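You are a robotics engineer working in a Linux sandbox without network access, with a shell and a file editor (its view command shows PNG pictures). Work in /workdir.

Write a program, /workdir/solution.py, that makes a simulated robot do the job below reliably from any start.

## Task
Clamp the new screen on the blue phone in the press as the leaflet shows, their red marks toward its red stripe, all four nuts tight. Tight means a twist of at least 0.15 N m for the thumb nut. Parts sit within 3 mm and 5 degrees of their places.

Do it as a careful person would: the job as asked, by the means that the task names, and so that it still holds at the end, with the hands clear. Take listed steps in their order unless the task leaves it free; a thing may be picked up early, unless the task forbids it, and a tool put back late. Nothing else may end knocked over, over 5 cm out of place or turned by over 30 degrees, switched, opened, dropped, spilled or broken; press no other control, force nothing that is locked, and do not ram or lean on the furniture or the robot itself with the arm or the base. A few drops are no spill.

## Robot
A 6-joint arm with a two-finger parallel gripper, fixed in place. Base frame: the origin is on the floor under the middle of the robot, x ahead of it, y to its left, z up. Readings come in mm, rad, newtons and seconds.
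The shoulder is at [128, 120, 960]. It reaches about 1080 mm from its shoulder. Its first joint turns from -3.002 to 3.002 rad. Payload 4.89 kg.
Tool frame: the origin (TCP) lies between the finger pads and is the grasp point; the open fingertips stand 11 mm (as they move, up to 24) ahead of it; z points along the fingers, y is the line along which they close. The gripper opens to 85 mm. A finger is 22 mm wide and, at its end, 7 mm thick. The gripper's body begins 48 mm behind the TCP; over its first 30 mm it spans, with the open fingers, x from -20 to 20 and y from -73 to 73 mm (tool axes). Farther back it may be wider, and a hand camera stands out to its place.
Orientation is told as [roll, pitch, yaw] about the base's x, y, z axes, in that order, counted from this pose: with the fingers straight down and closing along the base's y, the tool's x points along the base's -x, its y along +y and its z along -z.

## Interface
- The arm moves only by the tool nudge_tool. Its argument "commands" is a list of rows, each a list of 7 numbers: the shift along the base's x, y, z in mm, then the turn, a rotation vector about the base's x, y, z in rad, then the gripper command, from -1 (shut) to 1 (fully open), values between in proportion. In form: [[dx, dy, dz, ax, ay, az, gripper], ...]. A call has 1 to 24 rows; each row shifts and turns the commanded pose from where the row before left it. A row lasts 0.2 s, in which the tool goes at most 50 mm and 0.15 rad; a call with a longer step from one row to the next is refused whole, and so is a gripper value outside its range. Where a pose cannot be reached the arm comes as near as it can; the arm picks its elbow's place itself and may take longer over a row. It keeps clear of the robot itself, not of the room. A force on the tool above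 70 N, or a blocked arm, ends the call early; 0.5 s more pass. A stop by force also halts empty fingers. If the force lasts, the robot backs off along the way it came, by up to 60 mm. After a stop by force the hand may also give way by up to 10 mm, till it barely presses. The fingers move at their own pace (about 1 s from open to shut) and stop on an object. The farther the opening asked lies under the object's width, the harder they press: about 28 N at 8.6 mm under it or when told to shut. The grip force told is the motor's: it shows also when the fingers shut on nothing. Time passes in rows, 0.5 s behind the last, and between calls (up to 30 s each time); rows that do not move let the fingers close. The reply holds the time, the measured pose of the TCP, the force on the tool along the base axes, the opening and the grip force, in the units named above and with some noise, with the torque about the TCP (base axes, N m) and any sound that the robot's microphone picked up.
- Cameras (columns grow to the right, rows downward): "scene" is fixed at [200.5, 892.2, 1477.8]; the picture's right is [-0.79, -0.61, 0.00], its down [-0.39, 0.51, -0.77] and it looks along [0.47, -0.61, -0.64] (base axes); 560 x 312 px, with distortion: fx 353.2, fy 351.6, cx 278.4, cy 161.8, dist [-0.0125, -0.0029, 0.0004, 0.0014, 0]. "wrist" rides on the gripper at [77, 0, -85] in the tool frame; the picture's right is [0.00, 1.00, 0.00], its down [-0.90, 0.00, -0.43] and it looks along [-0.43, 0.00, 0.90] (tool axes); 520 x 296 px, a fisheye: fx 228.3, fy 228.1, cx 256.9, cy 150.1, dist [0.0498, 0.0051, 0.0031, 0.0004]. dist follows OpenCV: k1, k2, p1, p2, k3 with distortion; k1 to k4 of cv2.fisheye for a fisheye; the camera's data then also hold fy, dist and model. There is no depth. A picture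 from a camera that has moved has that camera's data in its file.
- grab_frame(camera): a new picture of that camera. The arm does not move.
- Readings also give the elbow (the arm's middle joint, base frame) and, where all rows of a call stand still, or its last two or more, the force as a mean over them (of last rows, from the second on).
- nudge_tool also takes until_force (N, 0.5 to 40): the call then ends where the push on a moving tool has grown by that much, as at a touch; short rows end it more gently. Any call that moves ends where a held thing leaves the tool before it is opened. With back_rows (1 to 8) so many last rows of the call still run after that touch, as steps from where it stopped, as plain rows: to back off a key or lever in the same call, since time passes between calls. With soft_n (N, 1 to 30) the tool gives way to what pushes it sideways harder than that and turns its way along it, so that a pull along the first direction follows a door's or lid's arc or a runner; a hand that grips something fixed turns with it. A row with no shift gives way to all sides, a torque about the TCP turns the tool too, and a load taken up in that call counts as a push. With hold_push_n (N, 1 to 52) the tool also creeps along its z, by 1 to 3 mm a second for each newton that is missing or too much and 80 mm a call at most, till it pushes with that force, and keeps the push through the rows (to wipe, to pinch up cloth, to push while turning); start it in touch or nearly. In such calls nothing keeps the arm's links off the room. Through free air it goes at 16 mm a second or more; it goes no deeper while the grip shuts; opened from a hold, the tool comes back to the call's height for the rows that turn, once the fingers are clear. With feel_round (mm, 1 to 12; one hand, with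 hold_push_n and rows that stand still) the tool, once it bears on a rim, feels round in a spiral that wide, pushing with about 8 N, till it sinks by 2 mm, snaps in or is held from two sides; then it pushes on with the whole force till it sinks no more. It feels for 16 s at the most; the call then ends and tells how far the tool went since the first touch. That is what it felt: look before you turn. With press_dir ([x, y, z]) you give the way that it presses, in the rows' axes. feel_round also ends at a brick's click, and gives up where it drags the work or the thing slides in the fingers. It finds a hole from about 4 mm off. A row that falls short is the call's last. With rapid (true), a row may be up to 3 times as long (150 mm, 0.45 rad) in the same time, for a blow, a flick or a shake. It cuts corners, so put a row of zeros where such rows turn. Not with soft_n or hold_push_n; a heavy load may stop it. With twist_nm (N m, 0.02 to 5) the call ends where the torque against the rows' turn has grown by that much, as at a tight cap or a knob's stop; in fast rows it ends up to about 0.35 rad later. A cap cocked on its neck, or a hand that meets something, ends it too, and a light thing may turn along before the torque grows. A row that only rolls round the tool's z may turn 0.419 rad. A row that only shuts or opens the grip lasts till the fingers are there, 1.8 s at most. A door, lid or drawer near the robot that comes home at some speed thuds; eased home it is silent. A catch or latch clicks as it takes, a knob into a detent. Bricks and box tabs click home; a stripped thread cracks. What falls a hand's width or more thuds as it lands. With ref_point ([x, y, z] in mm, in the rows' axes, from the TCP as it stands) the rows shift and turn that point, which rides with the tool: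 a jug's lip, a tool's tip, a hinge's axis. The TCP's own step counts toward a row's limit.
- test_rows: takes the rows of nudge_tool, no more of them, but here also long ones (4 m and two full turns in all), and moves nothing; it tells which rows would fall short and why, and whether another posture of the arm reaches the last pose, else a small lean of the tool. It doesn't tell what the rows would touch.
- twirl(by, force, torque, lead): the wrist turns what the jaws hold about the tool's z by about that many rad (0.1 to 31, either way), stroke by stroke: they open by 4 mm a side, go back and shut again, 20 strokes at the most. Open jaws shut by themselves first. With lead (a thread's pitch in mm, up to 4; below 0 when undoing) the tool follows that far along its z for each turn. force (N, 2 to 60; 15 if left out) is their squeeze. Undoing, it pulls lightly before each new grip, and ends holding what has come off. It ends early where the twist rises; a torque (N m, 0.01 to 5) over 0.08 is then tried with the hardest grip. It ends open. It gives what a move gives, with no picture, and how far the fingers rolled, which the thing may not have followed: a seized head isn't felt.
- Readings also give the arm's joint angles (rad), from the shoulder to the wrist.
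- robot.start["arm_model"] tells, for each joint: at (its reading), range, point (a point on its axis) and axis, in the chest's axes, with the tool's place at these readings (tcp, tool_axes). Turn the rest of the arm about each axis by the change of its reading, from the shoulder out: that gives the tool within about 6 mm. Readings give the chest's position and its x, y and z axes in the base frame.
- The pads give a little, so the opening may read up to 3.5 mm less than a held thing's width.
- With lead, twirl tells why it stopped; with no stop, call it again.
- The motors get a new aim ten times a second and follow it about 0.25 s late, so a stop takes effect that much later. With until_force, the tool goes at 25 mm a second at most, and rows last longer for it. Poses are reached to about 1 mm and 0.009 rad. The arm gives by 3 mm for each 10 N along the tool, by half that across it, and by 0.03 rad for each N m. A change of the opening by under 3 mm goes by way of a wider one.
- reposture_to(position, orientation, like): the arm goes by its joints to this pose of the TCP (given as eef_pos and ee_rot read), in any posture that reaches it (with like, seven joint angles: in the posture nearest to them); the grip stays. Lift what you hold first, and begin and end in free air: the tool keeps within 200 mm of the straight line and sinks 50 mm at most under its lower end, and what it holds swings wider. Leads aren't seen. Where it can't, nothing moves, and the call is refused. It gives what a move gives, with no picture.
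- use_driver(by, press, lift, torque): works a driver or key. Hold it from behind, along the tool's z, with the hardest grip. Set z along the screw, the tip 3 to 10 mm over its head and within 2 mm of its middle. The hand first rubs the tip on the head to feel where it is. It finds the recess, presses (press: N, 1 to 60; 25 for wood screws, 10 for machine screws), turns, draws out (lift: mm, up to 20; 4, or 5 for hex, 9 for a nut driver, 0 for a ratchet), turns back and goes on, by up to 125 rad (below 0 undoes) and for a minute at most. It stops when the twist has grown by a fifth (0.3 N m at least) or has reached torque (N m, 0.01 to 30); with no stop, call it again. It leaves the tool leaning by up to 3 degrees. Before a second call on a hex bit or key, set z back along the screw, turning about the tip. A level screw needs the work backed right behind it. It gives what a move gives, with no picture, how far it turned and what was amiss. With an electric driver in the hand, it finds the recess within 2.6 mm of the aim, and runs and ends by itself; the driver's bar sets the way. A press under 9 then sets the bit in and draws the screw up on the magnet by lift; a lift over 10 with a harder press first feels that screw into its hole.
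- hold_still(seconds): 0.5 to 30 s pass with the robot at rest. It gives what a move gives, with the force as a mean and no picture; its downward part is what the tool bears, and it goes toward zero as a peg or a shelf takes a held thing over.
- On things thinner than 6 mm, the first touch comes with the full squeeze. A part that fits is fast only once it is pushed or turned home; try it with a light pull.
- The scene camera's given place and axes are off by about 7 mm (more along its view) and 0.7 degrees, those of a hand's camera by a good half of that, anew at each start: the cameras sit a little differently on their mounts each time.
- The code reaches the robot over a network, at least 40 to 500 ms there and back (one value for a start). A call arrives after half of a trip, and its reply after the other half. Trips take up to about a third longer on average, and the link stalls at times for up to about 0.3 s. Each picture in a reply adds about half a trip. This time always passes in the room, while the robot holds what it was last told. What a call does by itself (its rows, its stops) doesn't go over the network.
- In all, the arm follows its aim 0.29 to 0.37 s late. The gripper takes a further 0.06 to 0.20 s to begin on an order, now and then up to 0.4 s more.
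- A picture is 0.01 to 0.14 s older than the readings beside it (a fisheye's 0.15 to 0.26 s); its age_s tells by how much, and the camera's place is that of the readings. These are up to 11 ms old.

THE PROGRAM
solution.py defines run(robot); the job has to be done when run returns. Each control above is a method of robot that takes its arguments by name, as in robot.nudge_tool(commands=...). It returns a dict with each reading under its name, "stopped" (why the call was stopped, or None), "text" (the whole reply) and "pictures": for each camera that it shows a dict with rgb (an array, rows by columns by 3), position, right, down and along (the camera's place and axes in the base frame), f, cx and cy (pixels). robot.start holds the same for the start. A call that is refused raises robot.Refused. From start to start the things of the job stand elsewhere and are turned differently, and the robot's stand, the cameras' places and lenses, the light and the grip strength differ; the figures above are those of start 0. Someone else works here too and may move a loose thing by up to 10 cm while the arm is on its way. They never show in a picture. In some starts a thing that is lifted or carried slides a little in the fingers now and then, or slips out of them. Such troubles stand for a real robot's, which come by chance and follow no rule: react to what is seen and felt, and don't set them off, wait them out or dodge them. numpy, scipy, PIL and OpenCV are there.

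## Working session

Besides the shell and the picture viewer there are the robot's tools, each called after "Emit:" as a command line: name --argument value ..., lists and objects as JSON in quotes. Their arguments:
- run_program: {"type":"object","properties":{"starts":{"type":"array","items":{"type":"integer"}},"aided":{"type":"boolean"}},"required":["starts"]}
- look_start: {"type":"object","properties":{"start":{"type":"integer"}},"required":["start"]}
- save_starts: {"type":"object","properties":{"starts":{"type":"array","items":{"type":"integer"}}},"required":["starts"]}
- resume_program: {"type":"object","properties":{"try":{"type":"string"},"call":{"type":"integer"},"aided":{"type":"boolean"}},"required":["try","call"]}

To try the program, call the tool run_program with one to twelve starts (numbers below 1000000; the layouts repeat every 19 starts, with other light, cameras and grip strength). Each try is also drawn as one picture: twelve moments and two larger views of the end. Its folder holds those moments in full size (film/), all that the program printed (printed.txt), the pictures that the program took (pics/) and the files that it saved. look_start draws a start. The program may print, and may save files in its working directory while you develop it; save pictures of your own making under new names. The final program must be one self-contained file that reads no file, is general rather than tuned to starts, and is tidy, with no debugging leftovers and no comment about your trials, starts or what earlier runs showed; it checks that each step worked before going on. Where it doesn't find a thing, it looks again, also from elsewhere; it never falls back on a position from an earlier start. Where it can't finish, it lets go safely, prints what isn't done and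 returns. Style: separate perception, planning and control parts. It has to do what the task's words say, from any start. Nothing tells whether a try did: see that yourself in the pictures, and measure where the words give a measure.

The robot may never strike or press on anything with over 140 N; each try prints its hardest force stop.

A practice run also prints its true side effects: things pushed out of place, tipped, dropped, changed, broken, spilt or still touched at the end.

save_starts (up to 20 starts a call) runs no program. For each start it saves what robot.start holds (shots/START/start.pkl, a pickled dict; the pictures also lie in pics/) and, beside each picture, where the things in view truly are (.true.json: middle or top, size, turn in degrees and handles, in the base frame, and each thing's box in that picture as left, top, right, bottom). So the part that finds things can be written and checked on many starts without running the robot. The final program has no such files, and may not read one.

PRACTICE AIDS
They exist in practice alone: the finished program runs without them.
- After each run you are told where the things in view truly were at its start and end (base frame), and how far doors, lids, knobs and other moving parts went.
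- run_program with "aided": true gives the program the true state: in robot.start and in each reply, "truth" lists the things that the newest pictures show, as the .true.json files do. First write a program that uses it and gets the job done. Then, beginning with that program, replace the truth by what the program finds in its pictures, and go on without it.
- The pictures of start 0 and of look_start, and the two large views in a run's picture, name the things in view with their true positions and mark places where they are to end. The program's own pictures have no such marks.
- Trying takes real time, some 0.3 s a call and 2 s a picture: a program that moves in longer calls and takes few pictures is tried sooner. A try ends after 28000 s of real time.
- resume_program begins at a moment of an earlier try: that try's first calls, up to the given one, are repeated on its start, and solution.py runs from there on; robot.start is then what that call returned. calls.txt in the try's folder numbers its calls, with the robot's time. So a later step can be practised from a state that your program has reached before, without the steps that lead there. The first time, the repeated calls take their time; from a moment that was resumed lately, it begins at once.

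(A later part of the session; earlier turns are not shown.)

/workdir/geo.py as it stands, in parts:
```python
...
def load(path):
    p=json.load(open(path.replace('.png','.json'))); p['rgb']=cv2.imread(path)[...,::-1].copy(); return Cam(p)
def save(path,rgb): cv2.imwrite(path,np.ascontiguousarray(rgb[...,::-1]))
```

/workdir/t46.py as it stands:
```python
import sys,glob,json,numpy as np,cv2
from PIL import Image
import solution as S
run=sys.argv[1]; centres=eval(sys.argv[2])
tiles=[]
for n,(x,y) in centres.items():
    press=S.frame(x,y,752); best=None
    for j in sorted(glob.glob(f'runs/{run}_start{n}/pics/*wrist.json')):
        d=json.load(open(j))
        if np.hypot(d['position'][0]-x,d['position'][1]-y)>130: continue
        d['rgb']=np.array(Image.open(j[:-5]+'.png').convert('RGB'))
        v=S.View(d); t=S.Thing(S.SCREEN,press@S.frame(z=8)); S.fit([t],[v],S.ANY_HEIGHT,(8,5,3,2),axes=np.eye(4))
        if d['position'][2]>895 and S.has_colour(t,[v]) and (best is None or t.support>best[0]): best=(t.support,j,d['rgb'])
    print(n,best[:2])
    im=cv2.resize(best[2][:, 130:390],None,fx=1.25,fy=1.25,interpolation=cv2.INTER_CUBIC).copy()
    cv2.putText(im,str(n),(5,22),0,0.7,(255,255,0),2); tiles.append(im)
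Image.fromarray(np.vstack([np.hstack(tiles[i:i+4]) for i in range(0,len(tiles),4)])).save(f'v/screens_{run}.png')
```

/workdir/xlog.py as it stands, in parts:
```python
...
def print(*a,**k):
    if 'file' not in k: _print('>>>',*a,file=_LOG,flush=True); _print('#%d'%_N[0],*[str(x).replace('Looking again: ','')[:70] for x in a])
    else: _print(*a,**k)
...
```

```bash
cd /workdir && cmp solution.py runs/025_start143/solution.py && echo "solution.py is the file that ran"
python3 t46.py 025 "{127:(768,305),133:(718,405),134:(768,355),135:(768,355),136:(718,355),137:(768,255),138:(668,455),139:(768,405),140:(668,305),141:(818,305),142:(768,405),143:(718,305)}"
for n in 127 133 134 135 136 137 138 139 140 141 142 143; do echo -n "$n: "; awk '{ if ($4=="twirl") printf "%.0f ", $2-p; p=$2 } END {print ""}' runs/025_start$n/calls.txt; done
python3 - <<'E'
import glob,json
for j in sorted(glob.glob('runs/025_start141/pics/*wrist.json'))[18:]:
    print(j[-14:-11],json.load(open(j))['position'],end='; ')
print()
print(sorted(glob.glob('runs/025_start133/pics/*wrist.png'))[-13:])
E
```

```text
solution.py is the file that ran
127 (np.float64(0.9719101123595506), 'runs/025_start127/pics/386_wrist.json')
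133 (np.float64(0.9779005524861878), 'runs/025_start133/pics/249_wrist.json')
134 (np.float64(0.9720670391061452), 'runs/025_start134/pics/243_wrist.json')
135 (np.float64(0.9666666666666667), 'runs/025_start135/pics/234_wrist.json')
136 (np.float64(0.9672131147540983), 'runs/025_start136/pics/257_wrist.json')
137 (np.float64(0.9285714285714286), 'runs/025_start137/pics/313_wrist.json')
138 (np.float64(0.96), 'runs/025_start138/pics/263_wrist.json')
139 (np.float64(0.9550561797752809), 'runs/025_start139/pics/257_wrist.json')
140 (np.float64(0.9720670391061452), 'runs/025_start140/pics/240_wrist.json')
141 (np.float64(0.949438202247191), 'runs/025_start141/pics/252_wrist.json')
142 (np.float64(0.9726775956284153), 'runs/025_start142/pics/228_wrist.json')
143 (np.float64(0.9662921348314607), 'runs/025_start143/pics/235_wrist.json')
127: 64 28 63 28 64 28 63 28 20 20 19 19 31 22 31 26 40 30 13 33 12 13 13 12 
133: 63 28 64 29 64 29 65 28 20 20 20 20 26 27 26 26 12 13 13 12 
134: 66 30 63 41 66 29 66 29 20 21 21 20 28 26 27 26 13 13 13 13 
135: 67 30 66 30 67 30 68 30 21 21 21 22 27 28 26 26 13 13 13 13 
136: 67 29 66 30 70 30 66 29 20 20 20 20 27 27 29 26 13 14 13 13 
137: 69 30 66 29 66 29 66 29 21 21 20 20 28 28 36 27 13 13 13 13 
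138: 64 29 65 29 65 30 64 39 20 20 20 20 28 28 35 26 13 13 13 12 
139: 61 41 65 29 65 29 68 29 20 20 20 20 27 28 26 26 13 13 12 12 
140: 65 29 66 29 66 28 65 28 20 20 20 20 27 28 25 25 13 14 13 12 
141: 67 29 67 30 68 29 66 30 21 21 20 21 31 29 28 27 13 13 13 13 
142: 66 30 69 30 69 30 68 40 21 21 21 21 27 27 27 27 16 13 13 13 
143: 68 30 68 30 67 30 66 30 21 21 21 21 27 28 26 27 13 14 14 14 
064 [738.5, 202.2, 934.1]; 067 [822.3, 198.5, 952.8]; 071 [868.6, 223.6, 952.2]; 075 [614.7, 8.4, 896.7]; 088 [815.2, 335.2, 886.7]; 104 [819.2, 334.8, 912.7]; 110 [615.9, 260.4, 897.8]; 124 [816.7, 274.1, 887.7]; 141 [818.0, 274.3, 906.4]; 146 [652.4, 47.4, 894.5]; 156 [668.0, 333.4, 885.0]; 165 [669.4, 335.2, 907.3]; 168 [740.3, 136.1, 896.7]; 182 [670.5, 273.3, 885.8]; 197 [668.5, 272.8, 907.2]; 200 [660.4, 442.9, 902.1]; 212 [741.7, 304.8, 888.5]; 221 [741.1, 303.4, 900.4]; 224 [660.0, 532.8, 896.9]; 236 [742.7, 304.3, 886.1]; 252 [743.0, 303.1, 909.3]; 255 [791.6, 444.4, 880.5]; 268 [720.1, 304.2, 870.0]; 278 [720.7, 304.0, 893.7]; 282 [775.8, 536.2, 862.9]; 292 [705.8, 305.2, 851.1]; 300 [705.4, 305.5, 878.5]; 303 [880.5, 58.0, 893.6]; 321 [639.9, 535.5, 1026.6]; 324 [726.1, 462.0, 1026.1]; 328 [753.1, 303.3, 1025.9]; 331 [633.1, 343.4, 1026.8]; 334 [634.1, 164.4, 1029.6]; 337 [762.6, 152.0, 1023.5]; 340 [801.9, 5.2, 1028.1]; 343 [642.3, -5.1, 1026.7]; 346 [767.4, 219.0, 939.0]; 350 [766.3, 305.6, 956.8]; 353 [758.7, 387.4, 938.1]; 357 [860.5, 134.9, 919.8]; 360 [808.6, 8.7, 903.9]; 363 [808.1, 155.3, 903.4]; 366 [858.6, 29.3, 919.3]; 369 [851.2, 18.6, 904.1]; 382 [790.9, 367.3, 926.2]; 392 [788.7, 370.7, 938.7]; 395 [914.3, 231.5, 893.8]; 407 [849.8, 380.0, 918.1]; 422 [849.2, 381.8, 932.9]; 425 [743.1, 170.1, 903.5]; 436 [710.8, 352.2, 916.0]; 446 [713.2, 351.6, 938.6]; 449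 [734.1, 124.6, 902.6]; 462 [771.9, 256.0, 915.0]; 476 [771.7, 257.2, 938.2]; 480 [728.0, 79.5, 904.2]; 491 [711.8, 256.2, 913.8]; 500 [712.4, 255.8, 937.4]; 503 [761.5, 176.4, 903.8]; 516 [772.5, 352.0, 917.4]; 527 [774.7, 352.2, 938.9]; 530 [604.9, 325.9, 899.5]; 541 [712.5, 257.0, 920.9]; 558 [822.8, 326.4, 947.2]; 562 [660.9, 169.7, 897.6]; 572 [773.1, 255.9, 920.0]; 584 [881.1, 325.7, 946.1]; 587 [584.7, 113.4, 898.9]; 598 [773.7, 352.6, 920.2]; 613 [881.1, 422.5, 946.9]; 616 [836.4, 357.1, 880.3]; 633 [623.3, 189.3, 897.4]; 644 [711.6, 352.6, 920.1]; 662 [822.0, 422.0, 946.6]; 
['runs/025_start133/pics/459_wrist.png', 'runs/025_start133/pics/462_wrist.png', 'runs/025_start133/pics/474_wrist.png', 'runs/025_start133/pics/492_wrist.png', 'runs/025_start133/pics/496_wrist.png', 'runs/025_start133/pics/510_wrist.png', 'runs/025_start133/pics/528_wrist.png', 'runs/025_start133/pics/531_wrist.png', 'runs/025_start133/pics/543_wrist.png', 'runs/025_start133/pics/556_wrist.png', 'runs/025_start133/pics/559_wrist.png', 'runs/025_start133/pics/571_wrist.png', 'runs/025_start133/pics/589_wrist.png']
```

View /workdir/runs/025_start133/film.png

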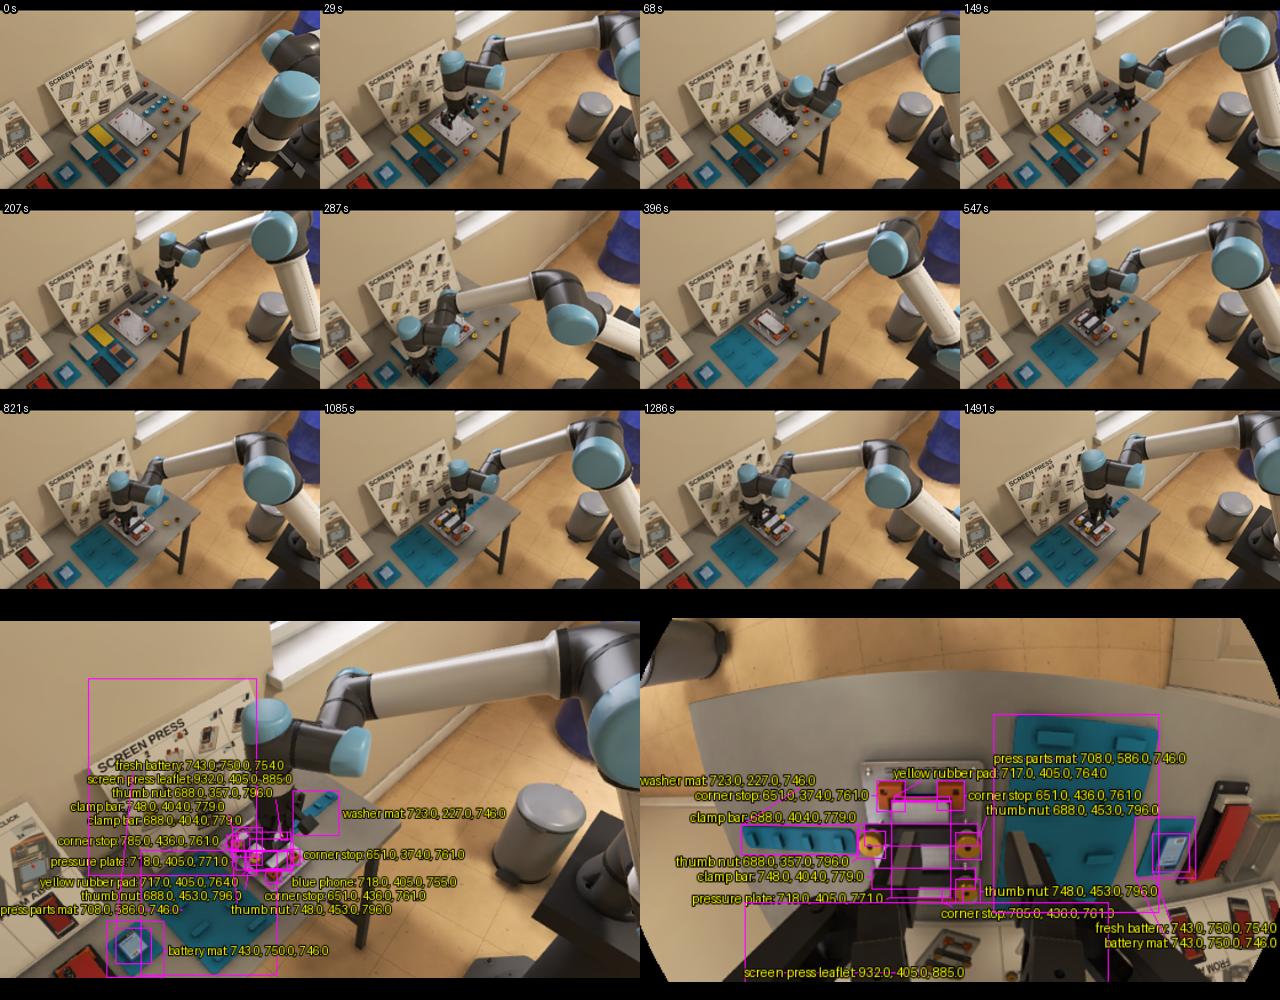

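```bash
cd /workdir && python3 - <<'E'
from PIL import Image, ImageDraw
fs=['133/pics/556','133/pics/589','141/pics/303','141/pics/340','141/pics/360','141/pics/369']
M=Image.new('RGB',(1560,1332))
for i,f in enumerate(fs):
    im=Image.open(f'runs/025_start{f}_wrist.png').convert('RGB').resize((780,444),Image.BICUBIC)
    ImageDraw.Draw(im).text((60,5),f,fill=(255,255,0)); M.paste(im,(i%2*780,i//2*444))
M.save('v/check_025.png')
E
sed -n 300,322p runs/025_start141/calls.txt | tr '\n' ';'
```

```text
300 387.2 s hold_still;301 387.3 s grab_frame;302 389.0 s nudge_tool;303 390.1 s hold_still;304 390.2 s grab_frame;305 392.0 s nudge_tool;306 393.1 s hold_still;307 393.2 s grab_frame;308 395.7 s nudge_tool;309 396.8 s hold_still;310 396.9 s grab_frame;311 398.7 s nudge_tool;312 399.8 s hold_still;313 399.9 s grab_frame;314 401.7 s nudge_tool;315 402.8 s hold_still;316 402.9 s grab_frame;317 418.8 s nudge_tool;318 419.9 s hold_still;319 420.0 s grab_frame;320 424.3 s nudge_tool;321 425.4 s hold_still;322 425.5 s grab_frame;
```

View /workdir/v/check_025.png

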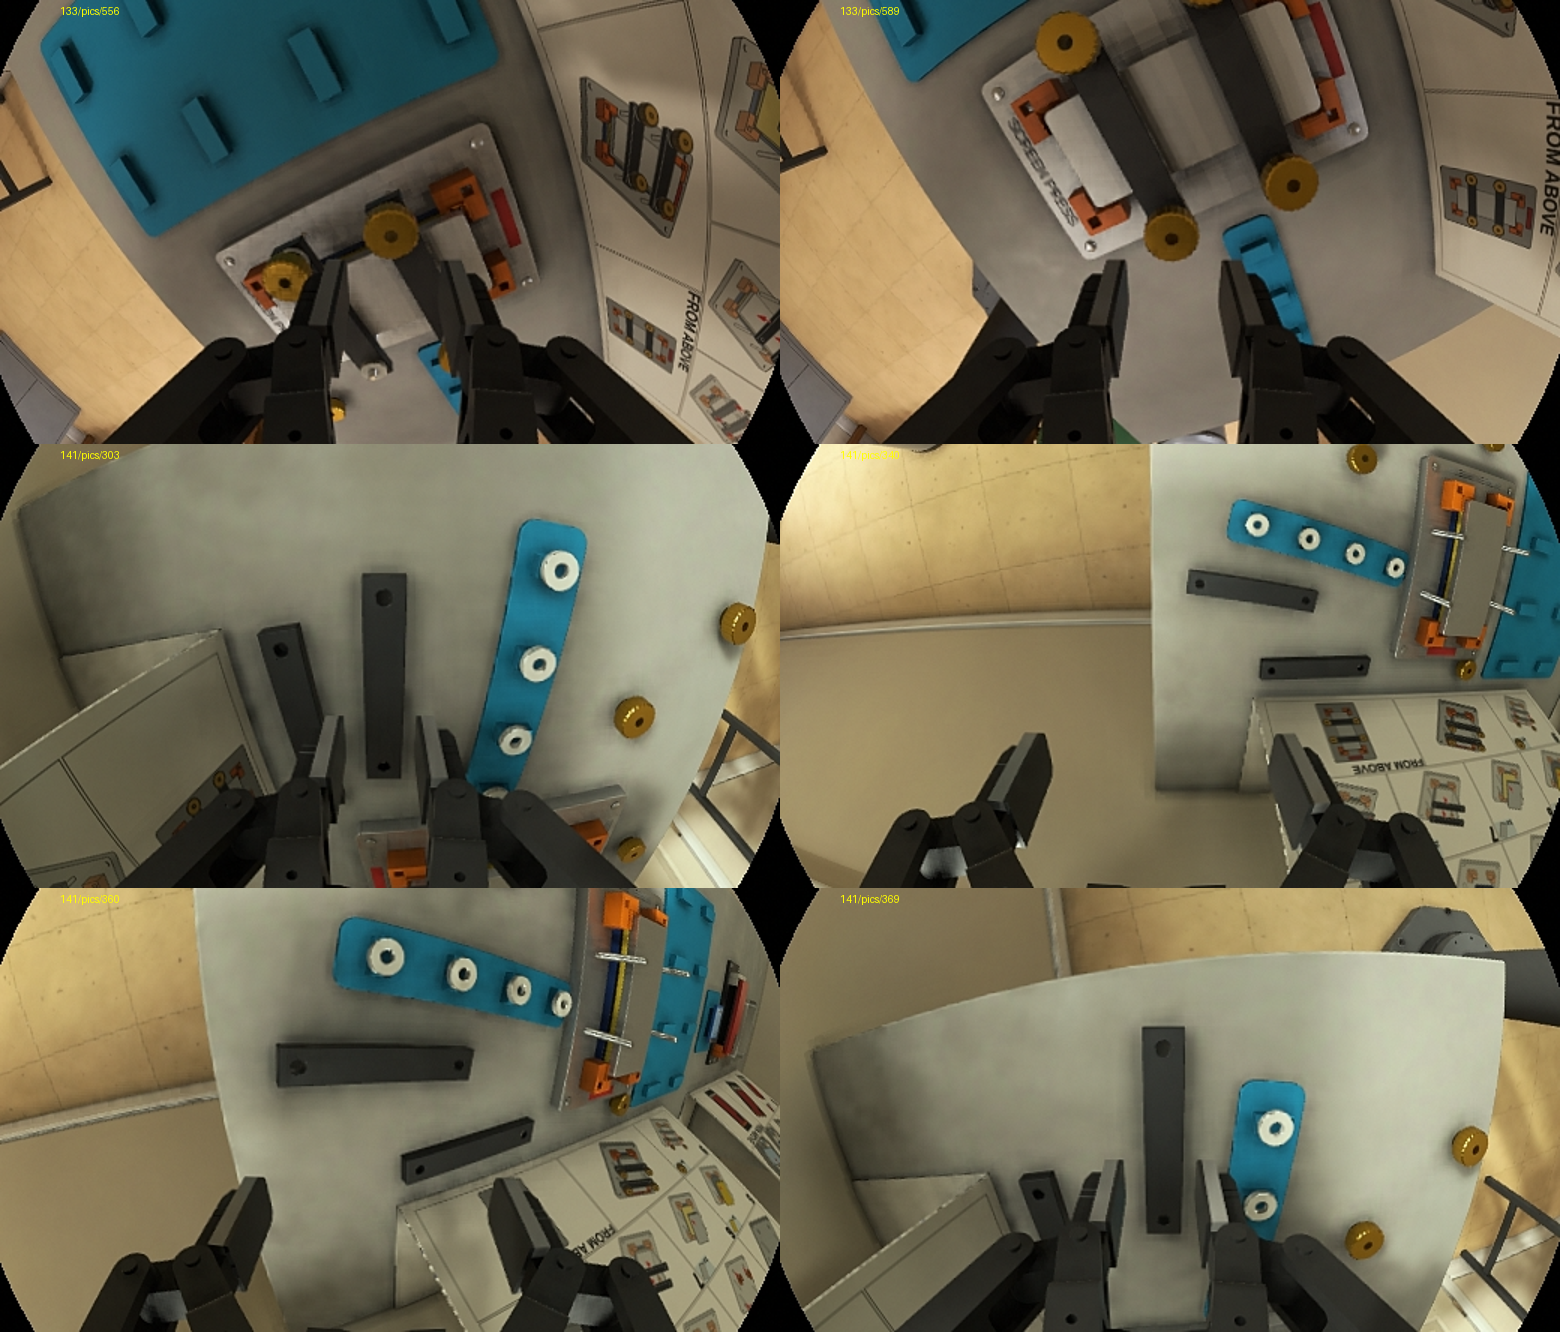

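View /workdir/v/screens_025.png

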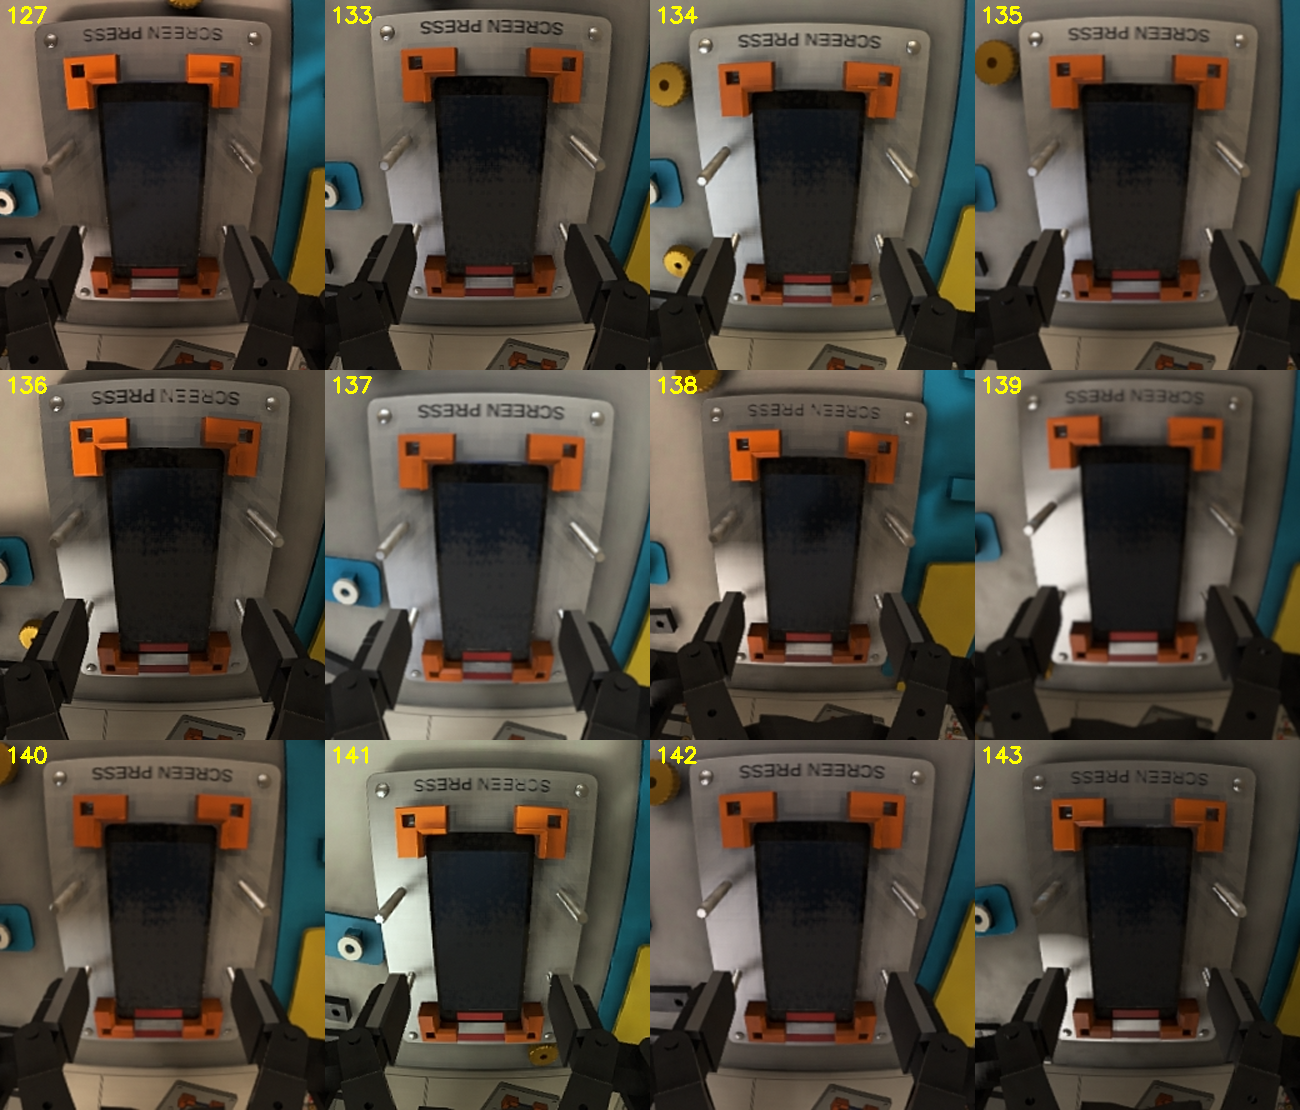

